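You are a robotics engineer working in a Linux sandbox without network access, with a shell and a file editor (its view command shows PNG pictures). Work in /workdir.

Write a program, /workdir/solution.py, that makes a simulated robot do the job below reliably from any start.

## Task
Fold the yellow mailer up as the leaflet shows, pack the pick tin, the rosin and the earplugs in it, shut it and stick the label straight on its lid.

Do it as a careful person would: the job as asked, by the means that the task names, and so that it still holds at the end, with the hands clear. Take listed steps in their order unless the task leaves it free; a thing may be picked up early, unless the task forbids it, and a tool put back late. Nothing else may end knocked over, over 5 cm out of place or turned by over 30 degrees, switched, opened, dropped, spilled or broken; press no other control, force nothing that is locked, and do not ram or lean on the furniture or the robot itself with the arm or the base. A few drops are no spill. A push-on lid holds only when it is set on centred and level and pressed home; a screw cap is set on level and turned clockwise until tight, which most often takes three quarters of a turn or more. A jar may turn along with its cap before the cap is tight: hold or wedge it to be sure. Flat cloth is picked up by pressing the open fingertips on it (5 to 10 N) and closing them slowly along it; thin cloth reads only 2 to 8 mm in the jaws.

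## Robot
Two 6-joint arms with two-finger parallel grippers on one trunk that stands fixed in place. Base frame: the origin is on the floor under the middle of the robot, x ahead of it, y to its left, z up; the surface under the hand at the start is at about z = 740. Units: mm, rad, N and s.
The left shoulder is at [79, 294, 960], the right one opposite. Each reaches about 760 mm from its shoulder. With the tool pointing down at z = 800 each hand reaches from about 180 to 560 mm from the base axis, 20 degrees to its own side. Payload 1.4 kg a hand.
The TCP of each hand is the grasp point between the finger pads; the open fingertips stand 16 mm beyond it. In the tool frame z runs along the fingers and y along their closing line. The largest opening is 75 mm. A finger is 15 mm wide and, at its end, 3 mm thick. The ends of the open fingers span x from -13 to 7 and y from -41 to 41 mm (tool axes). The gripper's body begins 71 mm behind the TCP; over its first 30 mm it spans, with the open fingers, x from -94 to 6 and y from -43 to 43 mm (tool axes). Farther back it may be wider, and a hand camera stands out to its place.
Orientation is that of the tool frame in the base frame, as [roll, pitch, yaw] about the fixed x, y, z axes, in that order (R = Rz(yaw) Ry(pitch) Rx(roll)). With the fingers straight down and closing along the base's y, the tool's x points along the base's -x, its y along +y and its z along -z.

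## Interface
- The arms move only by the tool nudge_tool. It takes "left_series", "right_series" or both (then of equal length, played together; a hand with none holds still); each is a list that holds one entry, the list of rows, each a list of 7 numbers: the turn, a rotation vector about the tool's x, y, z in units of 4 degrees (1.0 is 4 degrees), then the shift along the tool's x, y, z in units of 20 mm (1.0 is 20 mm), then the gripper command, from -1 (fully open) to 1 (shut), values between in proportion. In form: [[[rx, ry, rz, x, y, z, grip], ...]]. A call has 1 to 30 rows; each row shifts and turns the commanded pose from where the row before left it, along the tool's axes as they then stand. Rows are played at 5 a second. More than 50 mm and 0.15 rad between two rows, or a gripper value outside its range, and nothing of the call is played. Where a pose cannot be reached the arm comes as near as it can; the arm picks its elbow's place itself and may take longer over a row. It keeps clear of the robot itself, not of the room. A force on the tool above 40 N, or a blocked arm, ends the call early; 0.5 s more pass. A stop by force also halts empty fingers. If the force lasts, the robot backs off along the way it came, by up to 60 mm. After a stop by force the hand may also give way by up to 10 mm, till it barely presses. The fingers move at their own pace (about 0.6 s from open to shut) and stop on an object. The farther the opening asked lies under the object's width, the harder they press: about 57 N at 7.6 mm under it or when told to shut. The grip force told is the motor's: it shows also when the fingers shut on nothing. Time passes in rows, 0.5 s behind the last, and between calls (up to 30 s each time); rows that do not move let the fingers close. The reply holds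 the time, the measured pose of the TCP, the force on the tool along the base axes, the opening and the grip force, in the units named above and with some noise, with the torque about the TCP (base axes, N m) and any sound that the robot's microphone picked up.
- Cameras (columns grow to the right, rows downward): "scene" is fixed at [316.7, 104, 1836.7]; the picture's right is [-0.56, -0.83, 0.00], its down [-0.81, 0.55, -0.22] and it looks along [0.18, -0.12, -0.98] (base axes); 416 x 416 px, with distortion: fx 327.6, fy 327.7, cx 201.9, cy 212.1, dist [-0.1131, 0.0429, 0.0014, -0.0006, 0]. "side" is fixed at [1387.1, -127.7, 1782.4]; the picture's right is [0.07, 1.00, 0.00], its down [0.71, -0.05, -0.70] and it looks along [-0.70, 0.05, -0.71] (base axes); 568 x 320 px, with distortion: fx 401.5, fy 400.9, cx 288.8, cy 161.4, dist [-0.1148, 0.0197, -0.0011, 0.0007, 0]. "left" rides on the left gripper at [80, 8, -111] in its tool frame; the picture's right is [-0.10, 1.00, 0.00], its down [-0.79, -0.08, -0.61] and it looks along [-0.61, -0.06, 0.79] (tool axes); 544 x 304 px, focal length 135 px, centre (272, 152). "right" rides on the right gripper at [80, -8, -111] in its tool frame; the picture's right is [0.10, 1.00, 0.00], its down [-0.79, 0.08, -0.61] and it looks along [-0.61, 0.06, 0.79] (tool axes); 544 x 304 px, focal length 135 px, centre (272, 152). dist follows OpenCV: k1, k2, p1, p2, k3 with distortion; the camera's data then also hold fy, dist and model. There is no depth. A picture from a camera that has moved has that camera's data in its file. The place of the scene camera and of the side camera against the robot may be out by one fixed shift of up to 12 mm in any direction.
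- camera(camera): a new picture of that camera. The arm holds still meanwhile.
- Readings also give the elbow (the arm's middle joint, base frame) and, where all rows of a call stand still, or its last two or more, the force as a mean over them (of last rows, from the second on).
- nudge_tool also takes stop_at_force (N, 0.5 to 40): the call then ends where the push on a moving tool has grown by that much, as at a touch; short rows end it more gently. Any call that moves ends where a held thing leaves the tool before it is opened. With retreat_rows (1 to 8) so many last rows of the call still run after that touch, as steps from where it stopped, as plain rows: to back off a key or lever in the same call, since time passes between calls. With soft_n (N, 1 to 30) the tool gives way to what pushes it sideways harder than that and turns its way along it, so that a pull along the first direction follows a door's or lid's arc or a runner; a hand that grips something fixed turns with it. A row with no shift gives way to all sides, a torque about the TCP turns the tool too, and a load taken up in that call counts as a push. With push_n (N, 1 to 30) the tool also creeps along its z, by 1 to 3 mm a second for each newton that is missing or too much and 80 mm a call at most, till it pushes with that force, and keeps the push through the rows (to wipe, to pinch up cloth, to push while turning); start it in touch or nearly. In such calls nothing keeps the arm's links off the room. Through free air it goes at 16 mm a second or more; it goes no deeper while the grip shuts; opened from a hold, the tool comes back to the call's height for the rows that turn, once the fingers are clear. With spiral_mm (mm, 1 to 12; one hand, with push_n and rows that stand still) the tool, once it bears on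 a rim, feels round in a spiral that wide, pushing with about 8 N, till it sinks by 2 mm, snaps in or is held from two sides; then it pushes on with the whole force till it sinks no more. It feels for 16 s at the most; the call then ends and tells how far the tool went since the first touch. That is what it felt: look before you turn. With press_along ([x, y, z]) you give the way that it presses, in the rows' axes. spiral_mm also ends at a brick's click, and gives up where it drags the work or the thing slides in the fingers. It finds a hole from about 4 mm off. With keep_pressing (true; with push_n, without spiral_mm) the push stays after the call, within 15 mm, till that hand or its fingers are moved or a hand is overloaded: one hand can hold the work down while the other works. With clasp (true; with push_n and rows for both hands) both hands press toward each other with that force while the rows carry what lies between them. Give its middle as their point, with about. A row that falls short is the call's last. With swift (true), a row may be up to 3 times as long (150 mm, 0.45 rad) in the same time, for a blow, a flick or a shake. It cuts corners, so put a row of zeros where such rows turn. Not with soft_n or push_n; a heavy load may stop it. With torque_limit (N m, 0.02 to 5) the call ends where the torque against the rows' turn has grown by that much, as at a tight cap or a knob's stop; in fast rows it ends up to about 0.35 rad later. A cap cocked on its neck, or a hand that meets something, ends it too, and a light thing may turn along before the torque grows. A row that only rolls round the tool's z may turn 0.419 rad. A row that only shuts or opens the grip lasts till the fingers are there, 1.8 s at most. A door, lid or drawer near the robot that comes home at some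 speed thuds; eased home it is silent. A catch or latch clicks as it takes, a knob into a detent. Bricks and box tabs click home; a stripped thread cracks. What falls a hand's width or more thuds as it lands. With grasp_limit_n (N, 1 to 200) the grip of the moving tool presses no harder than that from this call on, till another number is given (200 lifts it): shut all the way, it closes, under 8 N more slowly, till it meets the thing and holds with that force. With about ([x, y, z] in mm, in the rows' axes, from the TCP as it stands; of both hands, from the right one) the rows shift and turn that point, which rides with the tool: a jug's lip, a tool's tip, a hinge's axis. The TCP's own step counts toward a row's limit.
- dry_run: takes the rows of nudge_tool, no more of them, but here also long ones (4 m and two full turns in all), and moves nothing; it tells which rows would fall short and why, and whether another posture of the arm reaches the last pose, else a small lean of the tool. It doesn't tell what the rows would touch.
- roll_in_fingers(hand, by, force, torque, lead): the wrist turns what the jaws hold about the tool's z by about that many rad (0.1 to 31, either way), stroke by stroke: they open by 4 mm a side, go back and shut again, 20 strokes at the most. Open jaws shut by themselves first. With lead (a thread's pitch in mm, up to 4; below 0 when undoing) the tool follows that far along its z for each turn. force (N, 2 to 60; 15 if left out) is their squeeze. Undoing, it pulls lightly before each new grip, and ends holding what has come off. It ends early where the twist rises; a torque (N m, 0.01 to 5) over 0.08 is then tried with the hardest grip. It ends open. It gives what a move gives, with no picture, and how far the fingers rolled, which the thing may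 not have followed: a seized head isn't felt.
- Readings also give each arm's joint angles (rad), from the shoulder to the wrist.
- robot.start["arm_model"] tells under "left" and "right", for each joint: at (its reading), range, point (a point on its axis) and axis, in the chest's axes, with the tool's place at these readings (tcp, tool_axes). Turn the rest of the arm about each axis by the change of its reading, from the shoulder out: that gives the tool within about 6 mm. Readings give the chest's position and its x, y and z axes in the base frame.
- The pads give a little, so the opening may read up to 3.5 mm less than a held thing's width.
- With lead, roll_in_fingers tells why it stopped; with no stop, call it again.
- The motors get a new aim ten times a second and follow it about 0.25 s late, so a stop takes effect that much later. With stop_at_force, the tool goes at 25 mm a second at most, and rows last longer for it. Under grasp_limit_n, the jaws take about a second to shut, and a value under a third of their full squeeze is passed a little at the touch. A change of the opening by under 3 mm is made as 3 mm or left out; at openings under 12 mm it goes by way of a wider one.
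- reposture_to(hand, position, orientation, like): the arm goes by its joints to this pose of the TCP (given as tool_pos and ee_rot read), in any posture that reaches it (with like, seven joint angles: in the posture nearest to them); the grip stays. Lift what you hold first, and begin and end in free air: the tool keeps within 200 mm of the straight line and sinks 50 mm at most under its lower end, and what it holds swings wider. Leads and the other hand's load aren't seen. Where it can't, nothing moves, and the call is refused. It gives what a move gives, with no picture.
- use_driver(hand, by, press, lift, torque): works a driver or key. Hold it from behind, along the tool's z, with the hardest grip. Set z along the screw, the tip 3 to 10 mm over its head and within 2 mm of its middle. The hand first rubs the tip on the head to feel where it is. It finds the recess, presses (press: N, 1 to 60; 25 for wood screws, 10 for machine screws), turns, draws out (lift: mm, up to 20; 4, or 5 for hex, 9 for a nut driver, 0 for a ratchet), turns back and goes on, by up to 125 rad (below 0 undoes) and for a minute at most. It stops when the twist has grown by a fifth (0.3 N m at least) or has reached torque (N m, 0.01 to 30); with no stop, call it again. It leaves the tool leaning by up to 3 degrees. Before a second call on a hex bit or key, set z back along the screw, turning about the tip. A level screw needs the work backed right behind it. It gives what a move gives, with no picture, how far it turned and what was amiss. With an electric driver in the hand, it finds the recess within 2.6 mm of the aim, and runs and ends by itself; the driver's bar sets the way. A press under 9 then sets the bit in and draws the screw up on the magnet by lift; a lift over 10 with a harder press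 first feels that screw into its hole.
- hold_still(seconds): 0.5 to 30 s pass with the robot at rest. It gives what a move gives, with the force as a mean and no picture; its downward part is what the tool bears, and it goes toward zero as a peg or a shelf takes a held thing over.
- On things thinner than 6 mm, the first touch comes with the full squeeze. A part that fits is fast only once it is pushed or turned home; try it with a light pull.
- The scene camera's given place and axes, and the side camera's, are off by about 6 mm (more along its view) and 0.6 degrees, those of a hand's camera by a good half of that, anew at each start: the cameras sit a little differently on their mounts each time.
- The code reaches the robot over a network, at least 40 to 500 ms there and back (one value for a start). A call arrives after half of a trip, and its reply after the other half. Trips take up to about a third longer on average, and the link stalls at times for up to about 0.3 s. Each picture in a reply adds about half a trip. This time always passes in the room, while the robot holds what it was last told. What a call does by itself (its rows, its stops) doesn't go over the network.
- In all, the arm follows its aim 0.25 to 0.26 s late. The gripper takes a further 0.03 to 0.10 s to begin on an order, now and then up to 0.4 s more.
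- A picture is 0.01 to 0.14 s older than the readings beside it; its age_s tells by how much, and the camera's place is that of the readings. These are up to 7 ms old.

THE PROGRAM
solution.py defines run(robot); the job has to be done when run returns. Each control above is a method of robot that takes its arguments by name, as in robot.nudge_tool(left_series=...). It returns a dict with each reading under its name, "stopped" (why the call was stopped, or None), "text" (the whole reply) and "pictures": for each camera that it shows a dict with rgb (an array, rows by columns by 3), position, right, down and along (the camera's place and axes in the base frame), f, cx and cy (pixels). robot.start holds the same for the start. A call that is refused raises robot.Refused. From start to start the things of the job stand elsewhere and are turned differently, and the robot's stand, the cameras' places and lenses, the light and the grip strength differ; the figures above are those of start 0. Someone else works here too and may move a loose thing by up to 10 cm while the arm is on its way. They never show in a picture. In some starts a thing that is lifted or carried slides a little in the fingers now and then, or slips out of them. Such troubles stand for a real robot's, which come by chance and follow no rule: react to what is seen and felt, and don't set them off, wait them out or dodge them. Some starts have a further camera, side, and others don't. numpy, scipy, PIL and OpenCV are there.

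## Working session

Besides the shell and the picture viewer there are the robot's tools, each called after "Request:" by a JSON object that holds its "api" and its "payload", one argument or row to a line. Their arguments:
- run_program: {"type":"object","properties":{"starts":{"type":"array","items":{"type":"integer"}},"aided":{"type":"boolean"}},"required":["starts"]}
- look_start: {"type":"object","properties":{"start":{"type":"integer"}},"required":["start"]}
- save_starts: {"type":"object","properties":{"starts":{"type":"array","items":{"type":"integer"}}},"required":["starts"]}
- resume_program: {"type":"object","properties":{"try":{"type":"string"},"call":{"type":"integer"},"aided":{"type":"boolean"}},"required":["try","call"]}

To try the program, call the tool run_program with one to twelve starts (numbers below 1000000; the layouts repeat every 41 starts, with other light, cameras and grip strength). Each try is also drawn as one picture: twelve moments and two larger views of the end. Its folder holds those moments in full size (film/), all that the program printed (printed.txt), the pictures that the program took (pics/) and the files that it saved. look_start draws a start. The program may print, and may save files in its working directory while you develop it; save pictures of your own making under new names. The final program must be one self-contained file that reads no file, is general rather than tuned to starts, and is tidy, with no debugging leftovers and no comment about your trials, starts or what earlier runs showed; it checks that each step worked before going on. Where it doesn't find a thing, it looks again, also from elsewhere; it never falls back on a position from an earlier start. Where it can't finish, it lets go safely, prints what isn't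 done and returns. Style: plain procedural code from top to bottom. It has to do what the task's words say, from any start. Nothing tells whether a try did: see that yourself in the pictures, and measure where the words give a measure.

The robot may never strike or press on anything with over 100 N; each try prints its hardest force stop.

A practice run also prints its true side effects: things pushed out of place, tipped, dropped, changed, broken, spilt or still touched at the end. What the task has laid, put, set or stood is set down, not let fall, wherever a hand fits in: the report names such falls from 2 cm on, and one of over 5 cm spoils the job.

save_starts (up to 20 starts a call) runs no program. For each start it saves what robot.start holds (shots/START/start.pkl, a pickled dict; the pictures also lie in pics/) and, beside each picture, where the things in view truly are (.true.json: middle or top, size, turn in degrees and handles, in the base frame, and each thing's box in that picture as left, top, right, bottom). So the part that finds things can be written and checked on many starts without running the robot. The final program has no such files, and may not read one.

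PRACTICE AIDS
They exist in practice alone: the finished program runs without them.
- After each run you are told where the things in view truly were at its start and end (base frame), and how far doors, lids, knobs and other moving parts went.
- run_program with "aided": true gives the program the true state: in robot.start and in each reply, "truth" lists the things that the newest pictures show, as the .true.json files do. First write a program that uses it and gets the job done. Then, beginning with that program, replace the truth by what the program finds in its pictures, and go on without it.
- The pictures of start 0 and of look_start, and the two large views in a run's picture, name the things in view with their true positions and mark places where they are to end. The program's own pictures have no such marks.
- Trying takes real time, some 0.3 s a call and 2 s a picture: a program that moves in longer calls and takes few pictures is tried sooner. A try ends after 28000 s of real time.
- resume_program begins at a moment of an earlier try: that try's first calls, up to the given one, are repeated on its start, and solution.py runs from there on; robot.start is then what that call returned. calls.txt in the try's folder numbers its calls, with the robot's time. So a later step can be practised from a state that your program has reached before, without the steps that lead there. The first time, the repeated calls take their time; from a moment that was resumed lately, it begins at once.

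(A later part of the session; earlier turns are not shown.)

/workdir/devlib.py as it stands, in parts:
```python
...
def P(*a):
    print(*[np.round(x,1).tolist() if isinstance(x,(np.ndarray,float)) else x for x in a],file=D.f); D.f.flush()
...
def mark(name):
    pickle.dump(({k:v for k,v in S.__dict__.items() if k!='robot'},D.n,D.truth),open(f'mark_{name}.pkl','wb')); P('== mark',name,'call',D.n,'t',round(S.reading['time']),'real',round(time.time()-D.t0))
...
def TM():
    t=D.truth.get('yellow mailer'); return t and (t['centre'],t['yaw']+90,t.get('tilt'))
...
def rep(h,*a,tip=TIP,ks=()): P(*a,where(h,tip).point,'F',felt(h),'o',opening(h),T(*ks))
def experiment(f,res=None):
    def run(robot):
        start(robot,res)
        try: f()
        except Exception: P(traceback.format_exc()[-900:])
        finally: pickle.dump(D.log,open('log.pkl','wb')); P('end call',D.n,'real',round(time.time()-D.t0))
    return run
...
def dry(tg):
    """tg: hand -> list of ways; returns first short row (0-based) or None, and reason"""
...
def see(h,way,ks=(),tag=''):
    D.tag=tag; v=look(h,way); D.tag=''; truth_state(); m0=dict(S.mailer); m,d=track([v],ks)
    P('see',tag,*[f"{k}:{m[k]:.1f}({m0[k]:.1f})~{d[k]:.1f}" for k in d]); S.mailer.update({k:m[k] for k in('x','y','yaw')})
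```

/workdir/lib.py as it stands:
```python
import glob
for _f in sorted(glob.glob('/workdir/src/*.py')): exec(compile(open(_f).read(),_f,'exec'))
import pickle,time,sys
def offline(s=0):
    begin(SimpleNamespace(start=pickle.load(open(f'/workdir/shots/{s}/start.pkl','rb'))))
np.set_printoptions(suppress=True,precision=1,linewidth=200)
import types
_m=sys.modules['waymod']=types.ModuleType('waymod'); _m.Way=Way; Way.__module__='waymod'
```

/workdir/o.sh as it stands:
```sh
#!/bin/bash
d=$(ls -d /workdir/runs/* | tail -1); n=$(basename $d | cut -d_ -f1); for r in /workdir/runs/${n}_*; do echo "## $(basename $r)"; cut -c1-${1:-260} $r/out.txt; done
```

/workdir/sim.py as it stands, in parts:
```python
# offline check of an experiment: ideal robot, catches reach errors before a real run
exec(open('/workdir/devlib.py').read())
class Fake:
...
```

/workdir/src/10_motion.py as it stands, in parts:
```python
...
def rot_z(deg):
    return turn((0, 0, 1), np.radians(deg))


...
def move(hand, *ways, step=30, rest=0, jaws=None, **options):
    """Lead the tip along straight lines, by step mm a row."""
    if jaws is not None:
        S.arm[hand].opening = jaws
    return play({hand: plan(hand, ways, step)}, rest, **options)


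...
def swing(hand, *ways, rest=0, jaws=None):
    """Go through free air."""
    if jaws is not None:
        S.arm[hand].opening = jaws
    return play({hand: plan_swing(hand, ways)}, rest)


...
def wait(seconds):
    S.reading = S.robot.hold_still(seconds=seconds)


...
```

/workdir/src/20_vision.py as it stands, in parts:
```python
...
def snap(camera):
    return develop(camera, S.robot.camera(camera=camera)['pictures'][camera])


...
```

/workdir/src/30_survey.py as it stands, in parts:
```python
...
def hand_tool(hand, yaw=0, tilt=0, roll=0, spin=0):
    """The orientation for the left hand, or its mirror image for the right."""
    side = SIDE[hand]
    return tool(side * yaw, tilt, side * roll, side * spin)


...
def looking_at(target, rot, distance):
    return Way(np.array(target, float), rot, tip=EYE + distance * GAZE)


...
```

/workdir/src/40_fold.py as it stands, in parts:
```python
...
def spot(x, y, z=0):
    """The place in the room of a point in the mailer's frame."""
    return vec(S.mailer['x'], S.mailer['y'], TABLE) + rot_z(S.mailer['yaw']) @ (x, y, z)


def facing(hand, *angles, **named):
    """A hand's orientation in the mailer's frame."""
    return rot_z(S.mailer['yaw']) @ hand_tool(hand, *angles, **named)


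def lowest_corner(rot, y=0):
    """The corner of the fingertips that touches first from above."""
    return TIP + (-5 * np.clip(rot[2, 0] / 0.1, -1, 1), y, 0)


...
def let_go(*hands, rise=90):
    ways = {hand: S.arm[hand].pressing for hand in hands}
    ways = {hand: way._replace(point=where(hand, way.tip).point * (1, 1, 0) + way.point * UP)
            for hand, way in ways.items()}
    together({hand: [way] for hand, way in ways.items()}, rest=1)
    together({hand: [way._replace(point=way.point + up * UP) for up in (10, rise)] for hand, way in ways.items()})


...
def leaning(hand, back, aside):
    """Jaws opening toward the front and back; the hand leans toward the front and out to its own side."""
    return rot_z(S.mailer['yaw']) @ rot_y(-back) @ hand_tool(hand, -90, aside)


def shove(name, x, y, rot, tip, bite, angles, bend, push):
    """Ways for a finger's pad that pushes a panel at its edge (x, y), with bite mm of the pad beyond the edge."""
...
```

View /workdir/v/m.png

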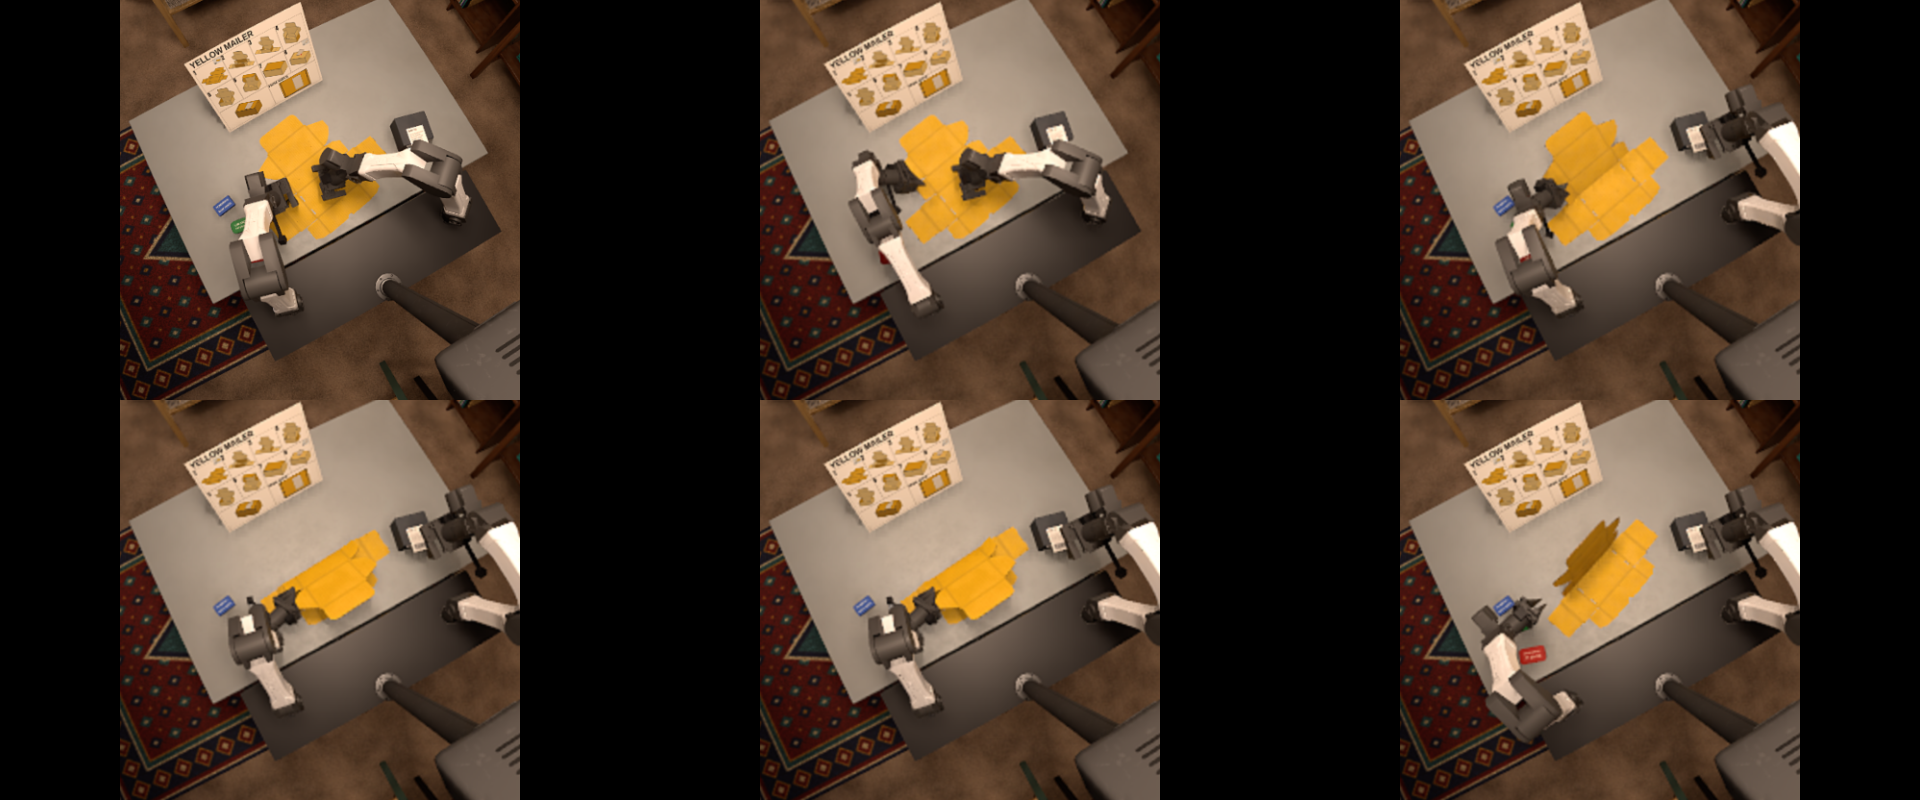

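```bash
cd /workdir && cat > solution.py <<'E'
exec(open('/workdir/devlib.py').read())
def boundary():
    g=np.random.default_rng(0); data=[]
    for i in range(70):
        Rr=hand_tool('right',g.choice([-85,-60,0,0]),g.uniform(0,40),g.uniform(-20,0)); Rl=hand_tool('left',g.choice([-90,-60,0,0]),g.uniform(0,40),g.uniform(-40,0))
        pr=vec(g.uniform(370,430),g.uniform(-80,0),790); end=pr+(g.uniform(-120,20),-20,g.uniform(-30,70))
        pl=[end+(0,d,0) for d in np.linspace(250,0,26)]
        try:
            k,why=dry({'right':[Way(pr,Rr)],'left':[Way(p,Rl) for p in pl]})
        except Exception as e: P(str(e)[:100]); continue
        data.append((pr,Rr,pl,Rl,k,why))
    pickle.dump(data,open('dry.pkl','wb'))
def exp():
    h='left'; ks=('back','front','left front ear')
    let_go('right',rise=15); w=Way(spot(12,-45,3),facing('right',-82,35)); w=w._replace(tip=lowest_corner(w.rot)); S.arm['right'].pressing=w
    move('right',w._replace(point=w.point+12*UP),w._replace(force=-3*UP),w._replace(force=-20*UP),step=5,rest=1)
    R=leaning(h,20,35); tip=lowest_corner(R,-10)
    pry(h,'front',-132.5,25,R,tip,20,76,9,2.7)
    see(h,looking_at(spot(-90,60,20),facing('left',-60,10,-30),230),('front','back'))
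    mark('pried')
    R=leaning(h,12,30); tip=lowest_corner(R,-12); a0=S.mailer['front']
    if a0>20:
        sh=lambda A,b=3:shove('front',-132.5,60,R,tip,18,A,b,((40,70),(3,0)))
        w=sh([a0],0)[0]._replace(force=vec(0,0,0)); out=rot_z(S.mailer['yaw'])@(-15,0,0)
        swing(h,w._replace(point=w.point+out+70*UP),jaws=24); move(h,w._replace(point=w.point+out),w,step=10)
        for A in (np.arange(a0,80,4),np.arange(80,105,4),np.arange(108,125,4),np.arange(128,146,4)):
            W=sh(A)
            if A[0]>100: W=[w._replace(force=w.force-2*UP) for w in W]
            if A[0]>125: let_go('right'); snap(h); rep(h,'free',tip=tip,ks=ks)
            move(h,*W,step=10,rest=1); snap(h); rep(h,A[-1],W[-1].point,tip=tip,ks=ks); P('   ',TM())
        wait(12); snap(h); rep(h,'held',tip=tip,ks=ks)
        W=sh(np.arange(135,60,-8),0); move(h,*W,W[-1]._replace(point=W[-1].point+out+60*UP),step=12)
        see(h,looking_at(spot(-30,60,30),facing('left',-60,10,-30),230),('front','back'))
        mark('front')
    boundary()
run=experiment(exp,('033','held'))
E
```

```text
(no output)
```

Request:
{"api": "resume_program", "payload": {
  "try": "033_start12",
  "call": 117,
  "aided": true
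}}

```text
start 12: the program ran to its end; ended at 277 s after 80 calls; force stops 0; side effects: merch mailer is still touched; picture: runs/034_start12/film.png
truly, at the start (base frame, mm): yellow mailer middle [334.0, 1.0, 741.0], turned -89.0 degrees; pick tin middle [260.0, 361.0, 748.0], turned -108.0 degrees; yellow mailer inside top [338.0, 1.0, 743.0], turned -89.0 degrees; rosin middle [469.0, 374.0, 748.0], turned -80.0 degrees; earplugs middle [374.0, 350.0, 748.0], turned -97.0 degrees; label middle [342.0, -362.0, 815.0], turned -102.0 degrees; yellow mailer left inner wall middle [330.0, 221.0, 741.0], turned to 0.0 degrees (shut 90.0, open 0.0); yellow mailer left wall top middle [330.0, 181.0, 741.0], turned to 0.0 degrees (shut 90.0, open 0.0); yellow mailer front wall middle [238.0, -1.0, 741.0], turned to 0.0 degrees (shut 90.0, open 0.0); yellow mailer right front ear middle [241.0, -128.0, 741.0], turned to -0.0 degrees (shut 90.0, open 0.0); yellow mailer left outer wall middle [331.0, 141.0, 741.0], turned to -0.0 degrees (shut 90.0, open 0.0); yellow mailer right outer wall middle [336.0, -140.0, 741.0], turned to -0.0 degrees (shut 90.0, open 0.0); yellow mailer left back ear middle [426.0, 129.0, 741.0], turned to 0.0 degrees (shut 90.0, open 0.0); yellow mailer right wall top middle [337.0, -180.0, 741.0], turned to 0.0 degrees (shut 90.0, open 0.0); yellow mailer back wall middle [430.0, 2.0, 741.0], turned to -0.0 degrees (shut 90.0, open 0.0); yellow mailer left front ear middle [237.0, 125.0, 741.0], turned to -0.0 degrees (shut 90.0, open 0.0)
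truly, at the end (base frame, mm): yellow mailer middle [399.0, 2.0, 741.0], turned -86.0 degrees; pick tin middle [260.0, 361.0, 748.0], turned -108.0 degrees; yellow mailer inside top [403.0, 3.0, 743.0], turned -86.0 degrees; rosin middle [469.0, 374.0, 748.0], turned -80.0 degrees; earplugs middle [374.0, 350.0, 748.0], turned -97.0 degrees; label middle [342.0, -362.0, 815.0], turned -102.0 degrees; yellow mailer left front ear middle [295.0, 121.0, 742.0], turned to 1.1 degrees (shut 90.0, open 0.0); yellow mailer back wall middle [466.0, 7.0, 778.0], turned to 77.2 degrees (shut 90.0, open 0.0); yellow mailer right outer wall middle [410.0, -138.0, 742.0], turned to 0.0 degrees (shut 90.0, open 0.0); yellow mailer right back ear middle [479.0, -118.0, 776.0], turned to -7.3 degrees (shut 90.0, open 0.0); yellow mailer front wall middle [304.0, -5.0, 742.0], turned to 0.6 degrees (shut 90.0, open 0.0); yellow mailer left outer wall middle [388.0, 142.0, 742.0], turned to 0.0 degrees (shut 90.0, open 0.0); yellow mailer right front ear middle [314.0, -131.0, 742.0], turned to 0.9 degrees (shut 90.0, open 0.0); yellow mailer left wall top middle [385.0, 183.0, 742.0], turned to -0.1 degrees (shut 90.0, open 0.0); yellow mailer lid middle [487.0, 9.0, 870.0], turned to 0.1 degrees (shut 90.0, open 0.0); yellow mailer left inner wall middle [382.0, 222.0, 741.0], turned to 0.1 degrees (shut 90.0, open 0.0)
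truly, parts that move: yellow mailer left inner wall turns from 90 (shut) to 0 (open) degrees: 0 at the start, 0 to 0.1 on the way, 0.1 at the end; yellow mailer left wall top turns from 90 (shut) to 0 (open) degrees: 0 at the start, -0.1 to 0 on the way, -0.1 at the end; yellow mailer front wall turns from 90 (shut) to 0 (open) degrees: 0 at the start, 0 to 0.7 on the way, 0.6 at the end; yellow mailer right front ear turns from 90 (shut) to 0 (open) degrees: -0 at the start, -0 to 0.9 on the way, 0.9 at the end; yellow mailer left outer wall turns from 90 (shut) to 0 (open) degrees: -0 at the start, -0 to -0 on the way, 0 at the end; yellow mailer right outer wall turns from 90 (shut) to 0 (open) degrees: -0 at the start, -0 to 0.2 on the way, 0 at the end; yellow mailer left back ear turns from 90 (shut) to 0 (open) degrees: 0 at the start, -0.1 to 0 on the way, -0.1 at the end; yellow mailer right wall top turns from 90 (shut) to 0 (open) degrees: 0 at the start, -0.1 to 0.2 on the way, -0.1 at the end
```

```bash
cd /workdir && ./o.sh | grep -v '^ *[~^F]'
```

```text
## 034_start12
see  x:406.7(406.5)~0.4 y:-1.4(-1.3)~0.2 yaw:3.5(3.0)~0.1 front:-0.4(0.6)~0.9 back:72.8(77.2)~0.7
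== mark pried call 127 t 259 real 106
end call 197 real 150
```

```bash
cd /workdir; ls; wc -l src/*.py devlib.py lib.py geo.py
```

```text
__pycache__
a.txt
b.txt
cal1.pkl
cal1.py
cal2.py
cal3.py
cam.py
chk.py
dev.py
devlib.py
fit0.py
geo.py
hv.py
kin.py
lag.py
lib.py
mont.py
o.sh
pics
reach.py
runs
shots
show.py
sim.py
solution.py
src
start0
t.py
top.py
truth.py
v
  281 src/10_motion.py
  282 src/20_vision.py
   54 src/30_survey.py
  109 src/40_fold.py
   76 devlib.py
    8 lib.py
  115 geo.py
  925 total
```

```bash
cd /workdir; cat src/10_motion.py src/40_fold.py
```

```text
"""Fold the mailer, pack it, shut it and label it.

Lengths are in mm, forces in N, angles of poses and creases in degrees.
"""
from collections import namedtuple
from types import SimpleNamespace

import cv2
import numpy as np
from scipy.ndimage import map_coordinates
from scipy.spatial.transform import Rotation

HANDS = ('left', 'right')
SIDE = {'left': 1, 'right': -1}
OTHER = {'left': 'right', 'right': 'left'}
TABLE = 740.0
UP = np.array([0.0, 0.0, 1.0])

S = SimpleNamespace()  # the robot and all that is known so far


class GiveUp(Exception):
    """A step of the job cannot be done."""


# ---------------------------------------------------------------- geometry

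def turn(axis, rad):
    x, y, z = axis
    k = np.array([[0, -z, y], [z, 0, -x], [-y, x, 0]])
    return np.eye(3) + np.sin(rad) * k + (1 - np.cos(rad)) * k @ k


def rot_x(deg):
    return turn((1, 0, 0), np.radians(deg))


def rot_y(deg):
    return turn((0, 1, 0), np.radians(deg))


def rot_z(deg):
    return turn((0, 0, 1), np.radians(deg))


def from_vector(vector):
    size = np.linalg.norm(vector)
    return turn(vector / size, size) if size > 1e-12 else np.eye(3)


def to_vector(rot):
    return Rotation.from_matrix(rot).as_rotvec()


def vec(*values):
    return np.array(values, float)


def unit(vector):
    return vector / np.linalg.norm(vector, axis=-1, keepdims=True).clip(1e-9)


def cos(deg):
    return np.cos(np.radians(deg))


def sin(deg):
    return np.sin(np.radians(deg))


def wrap(deg, period=360):
    return (deg + period / 2) % period - period / 2


def tool(yaw=0, tilt=0, roll=0, spin=0):
    """Tool pointing down, its fingers tilted ahead and rolled to the left, all turned by yaw."""
    return rot_z(yaw) @ rot_x(roll) @ rot_y(-tilt) @ np.diag([-1.0, 1, -1]) @ rot_z(spin)


# ---------------------------------------------------------------- arms

JOINTS = [0, 1, 3, 4, 5, 6]                         # the readings that belong to real joints
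STIFFNESS = vec(80, 80, 80, 10, 10, 10)             # N m / rad
STICTION = vec(4.5, 14, 11, 7, 7.5, 7) / 1000       # rad by which a joint trails its aim
TIP = vec(0, 0, 14)                                 # end of the shut fingers in the tool frame
OPEN, SHUT = 75, 0

Way = namedtuple('Way', 'point rot force tip', defaults=((0, 0, 0), TIP))


def read_arm(hand):
    model = S.reading['arm_model'][hand]
    chest = np.array(S.reading['chest position'])
    return SimpleNamespace(
        at=np.array(model['at'])[JOINTS], limits=np.array(model['range'])[JOINTS],
        points=np.array(model['point'])[JOINTS] + chest, axes=unit(np.array(model['axis'])[JOINTS]),
        tcp=np.array(model['tcp']) + chest, rot=Rotation.from_matrix(np.array(model['tool_axes']).T).as_matrix(),
        offset=np.zeros(6), mount=np.zeros(6), opening=OPEN)


def forward(hand, q):
    """Place, orientation and Jacobian of the TCP."""
    arm = S.arm[hand]
    rot, shift, points, axes = np.eye(3), np.zeros(3), [], []
    for point, axis, angle in zip(arm.points, arm.axes, q - arm.at):
        points.append(rot @ point + shift)
        axes.append(rot @ axis)
        rot = rot @ turn(axis, angle)
        shift = points[-1] - rot @ point
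    tcp = rot @ arm.tcp + shift
    return tcp, rot @ arm.rot, np.vstack([np.cross(axes, tcp - points).T, np.transpose(axes)])


def inverse(hand, tcp, rot, near):
    """Joint angles for a pose, or None where it is out of reach."""
    arm = S.arm[hand]
    low, high = (arm.limits + arm.offset[:, None] + [0.03, -0.03]).T
    weight = vec(1, 1, 1, 200, 200, 200)
    for q in (near, vec(0.5, 0.7, 1.4, 0.7, 1.57, 1.2), vec(0.5, 0.7, 1.4, 0.7, 1.57, -1.2)):
        for _ in range(40):
            here, facing, jacobian = forward(hand, q)
            miss = np.r_[tcp - here, to_vector(rot @ facing.T)] * weight
            if np.linalg.norm(miss) < 0.05:
                return q
            jacobian = jacobian * weight[:, None]
            change = np.linalg.solve(jacobian.T @ jacobian + 25 * np.eye(6), jacobian.T @ miss)
            q = np.clip(q + change * min(1, 0.4 / np.abs(change).max()), low, high)
    return None


def joints_for(hand, way, near=None):
    near = S.arm[hand].goal if near is None else near
    return inverse(hand, way.point - way.rot @ way.tip, way.rot, near)


def read_joints(hand):
    return np.array(S.reading[hand + '_joint angles'])[JOINTS]


def read_pose(hand):
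    return (np.array(S.reading[hand + '_tool_pos']),
            Rotation.from_euler('xyz', S.reading[hand + '_ee_rot']).as_matrix())


def where(hand, tip=TIP):
    """Where a point of the tool really is, and how the tool is turned."""
    tcp, rot, _ = forward(hand, read_joints(hand) + S.arm[hand].offset)
    return Way(tcp + rot @ tip, rot, tip=tip)


def felt(hand):
    return np.array(S.reading.get(hand + '_mean force', S.reading[hand + '_contact_force']))


def opening(hand):
    return S.reading[hand + '_opening']


def take_over(hand):
    """Plan on from where the arm has come to rest."""
    arm = S.arm[hand]
    arm.aim, arm.goal = read_pose(hand), read_joints(hand) + arm.offset
    arm.force, arm.drift = np.zeros(3), np.zeros(6)


def aim_for(hand, q, force, tip):
    """The pose to command so that the soft arm rests at q while its tip pushes with this force."""
    arm = S.arm[hand]
    arm.drift = np.clip(arm.drift + (q - arm.goal) / 0.004, -1, 1)
    arm.goal, arm.force = q, force
    _, rot, jacobian = forward(hand, q)
    torque = (jacobian[:3].T @ force + jacobian[3:].T @ np.cross(rot @ tip, force)) / 1000
    motors = q - arm.offset + torque / STIFFNESS + arm.drift * STICTION
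    return forward(hand, np.clip(motors, *(arm.limits + [0.005, -0.005]).T))[:2]


def plan(hand, ways, step):
    """Aims that lead the tip along straight lines through these ways."""
    arm, aims = S.arm[hand], []
    for way in ways:
        tcp, rot, _ = forward(hand, arm.goal)
        point, force, swing = tcp + rot @ way.tip, arm.force, to_vector(rot.T @ way.rot)
        rows = np.linalg.norm([way.point - point, swing, way.force - force], axis=1) / (step, 0.1, 4)
        rows = max(1, int(np.ceil(rows.max() - 0.02)))
        for share in np.arange(1, rows + 1) / rows:
            between = Way(point + share * (way.point - point), rot @ from_vector(share * swing), tip=way.tip)
            q = joints_for(hand, between)
            if q is None or np.abs(q - arm.goal).max() > 0.7:
                take_over(hand)
                raise GiveUp(f'the {hand} hand cannot reach {np.round(between.point)}')
            aims.append(aim_for(hand, q, force + share * (way.force - force), way.tip))
    return aims


def rows_to(hand, aims):
    """Rows of nudge_tool that pass through these aims."""
    arm, rows = S.arm[hand], []
    for tcp, rot in aims:
        start, facing = arm.aim
        swing = to_vector(facing.T @ rot)
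        parts = int(max(np.linalg.norm(tcp - start) / 49, np.linalg.norm(swing) / 0.147)) + 1
        for part in range(parts):
            shift = (facing @ from_vector(swing * part / parts)).T @ (tcp - start)
            row = np.r_[np.degrees(swing) / 4 / parts, shift / 20 / parts, 1 - 2 * arm.opening / OPEN]
            rows.append(row.tolist())
        arm.aim = (tcp, rot)
    return rows


def play(aims, rest=0, **options):
    """Play the aims of one or both hands; tells whether they were played to their end."""
    rows = {hand: rows_to(hand, aims[hand]) for hand in aims}
    count = max(map(len, rows.values())) + rest
    for hand in rows:
        rows[hand] += rows_to(hand, [S.arm[hand].aim] * (count - len(rows[hand])))
    for first in range(0, count, 30):
        series = {hand + '_series': [rows[hand][first:first + 30]] for hand in rows}
        S.reading = S.robot.nudge_tool(**series, **options)
        if S.reading['stopped'] or 'out of reach' in S.reading['text']:
            for hand in rows:
                take_over(hand)
            return False
    return True


def move(hand, *ways, step=30, rest=0, jaws=None, **options):
    """Lead the tip along straight lines, by step mm a row."""
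    if jaws is not None:
        S.arm[hand].opening = jaws
    return play({hand: plan(hand, ways, step)}, rest, **options)


def plan_swing(hand, ways):
    """Aims that turn all joints evenly from way to way."""
    arm, aims = S.arm[hand], []
    for way in ways:
        start, end = arm.goal, joints_for(hand, way)
        if end is None:
            take_over(hand)
            raise GiveUp(f'the {hand} hand cannot reach {np.round(way.point)}')
        rows = int(np.linalg.norm((end - start) * vec(1.3, 1, 1, 1, 1, 1)) / 0.12) + 1
        aims += [aim_for(hand, start + (end - start) * row / rows, np.zeros(3), TIP) for row in range(1, rows + 1)]
    return aims


def swing(hand, *ways, rest=0, jaws=None):
    """Go through free air."""
    if jaws is not None:
        S.arm[hand].opening = jaws
    return play({hand: plan_swing(hand, ways)}, rest)


def settle(hand, within=1.5):
    """Take up what the joints' friction has left of the last move."""
    arm = S.arm[hand]
    for _ in range(3):
        miss = arm.goal - arm.offset - read_joints(hand)
        if np.linalg.norm(forward(hand, arm.goal)[0] - where(hand, np.zeros(3)).point) < within:
            return
        off = np.abs(miss) > 0.002
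        onward = arm.drift * miss > 0
        drift = np.where(onward, arm.drift + miss / STICTION, 0.9 * np.sign(miss))
        arm.drift = np.where(off, drift, 0).clip(-2.5, 2.5)
        motors = arm.goal - arm.offset + arm.drift * STICTION
        play({hand: [forward(hand, np.clip(motors, *(arm.limits + [0.005, -0.005]).T))[:2]]}, rest=1)


def set_jaws(hand, width, rest=3, **options):
    S.arm[hand].opening = width
    return play({hand: []}, rest, **options)


def wait(seconds):
    S.reading = S.robot.hold_still(seconds=seconds)


def begin(robot):
    S.robot, S.reading = robot, robot.start
    S.arm = {hand: read_arm(hand) for hand in HANDS}
    for hand in HANDS:
        take_over(hand)


# ---------------------------------------------------------------- holding and creasing

def spot(x, y, z=0):
    """The place in the room of a point in the mailer's frame."""
    return vec(S.mailer['x'], S.mailer['y'], TABLE) + rot_z(S.mailer['yaw']) @ (x, y, z)


def facing(hand, *angles, **named):
    """A hand's orientation in the mailer's frame."""
    return rot_z(S.mailer['yaw']) @ hand_tool(hand, *angles, **named)


def lowest_corner(rot, y=0):
    """The corner of the fingertips that touches first from above."""
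    return TIP + (-5 * np.clip(rot[2, 0] / 0.1, -1, 1), y, 0)


def together(ways, step=30, rest=0):
    return play({hand: plan(hand, ways[hand], step) for hand in ways}, rest)


def press(ways, force, jaws):
    """Come down on the card with these hands and keep pressing on it."""
    for hand, way in ways.items():
        S.arm[hand].opening, S.arm[hand].pressing = jaws, way
    play({hand: plan_swing(hand, [way._replace(point=way.point + 90 * UP)]) for hand, way in ways.items()})
    together({hand: [way._replace(point=way.point + 10 * UP)] for hand, way in ways.items()}, step=20)
    together({hand: [way._replace(force=-3 * UP), way._replace(force=-force * UP)] for hand, way in ways.items()},
             step=4, rest=1)


def hold(hand, point, rot, force=18, jaws=SHUT):
    press({hand: Way(point, rot, tip=lowest_corner(rot))}, force, jaws)


def let_go(*hands, rise=90):
    ways = {hand: S.arm[hand].pressing for hand in hands}
    ways = {hand: way._replace(point=where(hand, way.tip).point * (1, 1, 0) + way.point * UP)
            for hand, way in ways.items()}
    together({hand: [way] for hand, way in ways.items()}, rest=1)
    together({hand: [way._replace(point=way.point + up * UP) for up in (10, rise)] for hand, way in ways.items()})


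def slide(x, y, yaw, points):
    """Slide the mailer under the fingertips of both hands."""
    start, end = vec(*(S.mailer[name] for name in ('x', 'y', 'yaw'))), vec(x, y, yaw)
    rots = {hand: hand_tool(hand, 0, 0, -10) for hand in HANDS}
    press({hand: Way(spot(*points[hand]), rots[hand]) for hand in HANDS}, 7, SHUT)
    ways = {hand: [] for hand in HANDS}
    for share in np.linspace(0, 1, 2 + int(np.linalg.norm((end - start) * (1, 1, 2)) / 8))[1:]:
        S.mailer.update(zip(('x', 'y', 'yaw'), start + share * (end - start)))
        for hand in HANDS:
            point = spot(*points[hand])
            ways[hand].append(Way(point, rots[hand], 2.5 * unit(point - S.arm[hand].pressing.point) - 7 * UP))
            S.arm[hand].pressing = Way(point, rots[hand])
    together(ways, rest=1)
    for _ in range(4):
        miss = {hand: (spot(*points[hand]) - where(hand).point) * (1, 1, 0) for hand in HANDS}
        if max(map(np.linalg.norm, miss.values())) < 3:
            break
        ways = {hand: [ways[hand][-1]._replace(point=ways[hand][-1].point + miss[hand])] for hand in HANDS}
        together(ways, step=6, rest=1)
    let_go(*HANDS)


def on_arc(name, x, y, angle):
    """With a crease at this angle: a point of its panel, the way out from the crease and the way it folds."""
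    rot, shift = unfold({**S.mailer, name: angle})[name]
    return shift + rot @ (x, y, 0), rot @ (*PANELS[name].outward, 0), rot[:, 2]


def pry(hand, name, x, y, rot, tip, jaws, to, push=9, bend=1.3):
    """Raise a panel by the friction of a finger's pad, which pushes on its edge toward the crease."""
    edge, out, _ = on_arc(name, x, y, 0)
    edge = edge - CARD / 2 * UP
    swing(hand, Way(edge + 10 * out + 90 * UP, rot, tip=tip), jaws=jaws)
    move(hand, Way(edge + 10 * out + 8 * UP, rot, tip=tip), step=20)
    move(hand, Way(edge + 10 * out, rot, -3 * UP, tip), Way(edge, rot, -3 * UP - 3 * out, tip),
         Way(edge, rot, -2 * UP - push * out, tip), step=3)
    ways = []
    for angle in np.arange(4, to + 1, 4):
        point, along, normal = on_arc(name, x, y, angle)
        ways.append(Way(point - CARD / 2 * normal, rot, bend * normal - push * along, tip))
    move(hand, *ways, step=10, rest=3)
    move(hand, Way(point + 20 * along, rot, tip=tip), Way(point + 20 * along + 40 * out, rot, tip=tip), step=15)


def leaning(hand, back, aside):
    """Jaws opening toward the front and back; the hand leans toward the front and out to its own side."""
    return rot_z(S.mailer['yaw']) @ rot_y(-back) @ hand_tool(hand, -90, aside)


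def shove(name, x, y, rot, tip, bite, angles, bend, push):
    """Ways for a finger's pad that pushes a panel at its edge (x, y), with bite mm of the pad beyond the edge."""
    ways = []
    for angle in angles:
        edge, along, normal = on_arc(name, x, y, angle)
        beyond = rot[:, 2] if rot[:, 2] @ normal < 0 else -along
        force = bend * normal - np.interp(angle, *push) * along
        ways.append(Way(edge - CARD / 2 * normal + bite * beyond, rot, force, tip))
    return ways


def ear_grip(mailer):
    """The left hand's grip on the left back ear."""
    rot, shift = unfold(mailer)['left back ear']
    return Way(shift + rot @ (108, 124, 0), rot @ rot_z(-23) @ tool(roll=-90))
```

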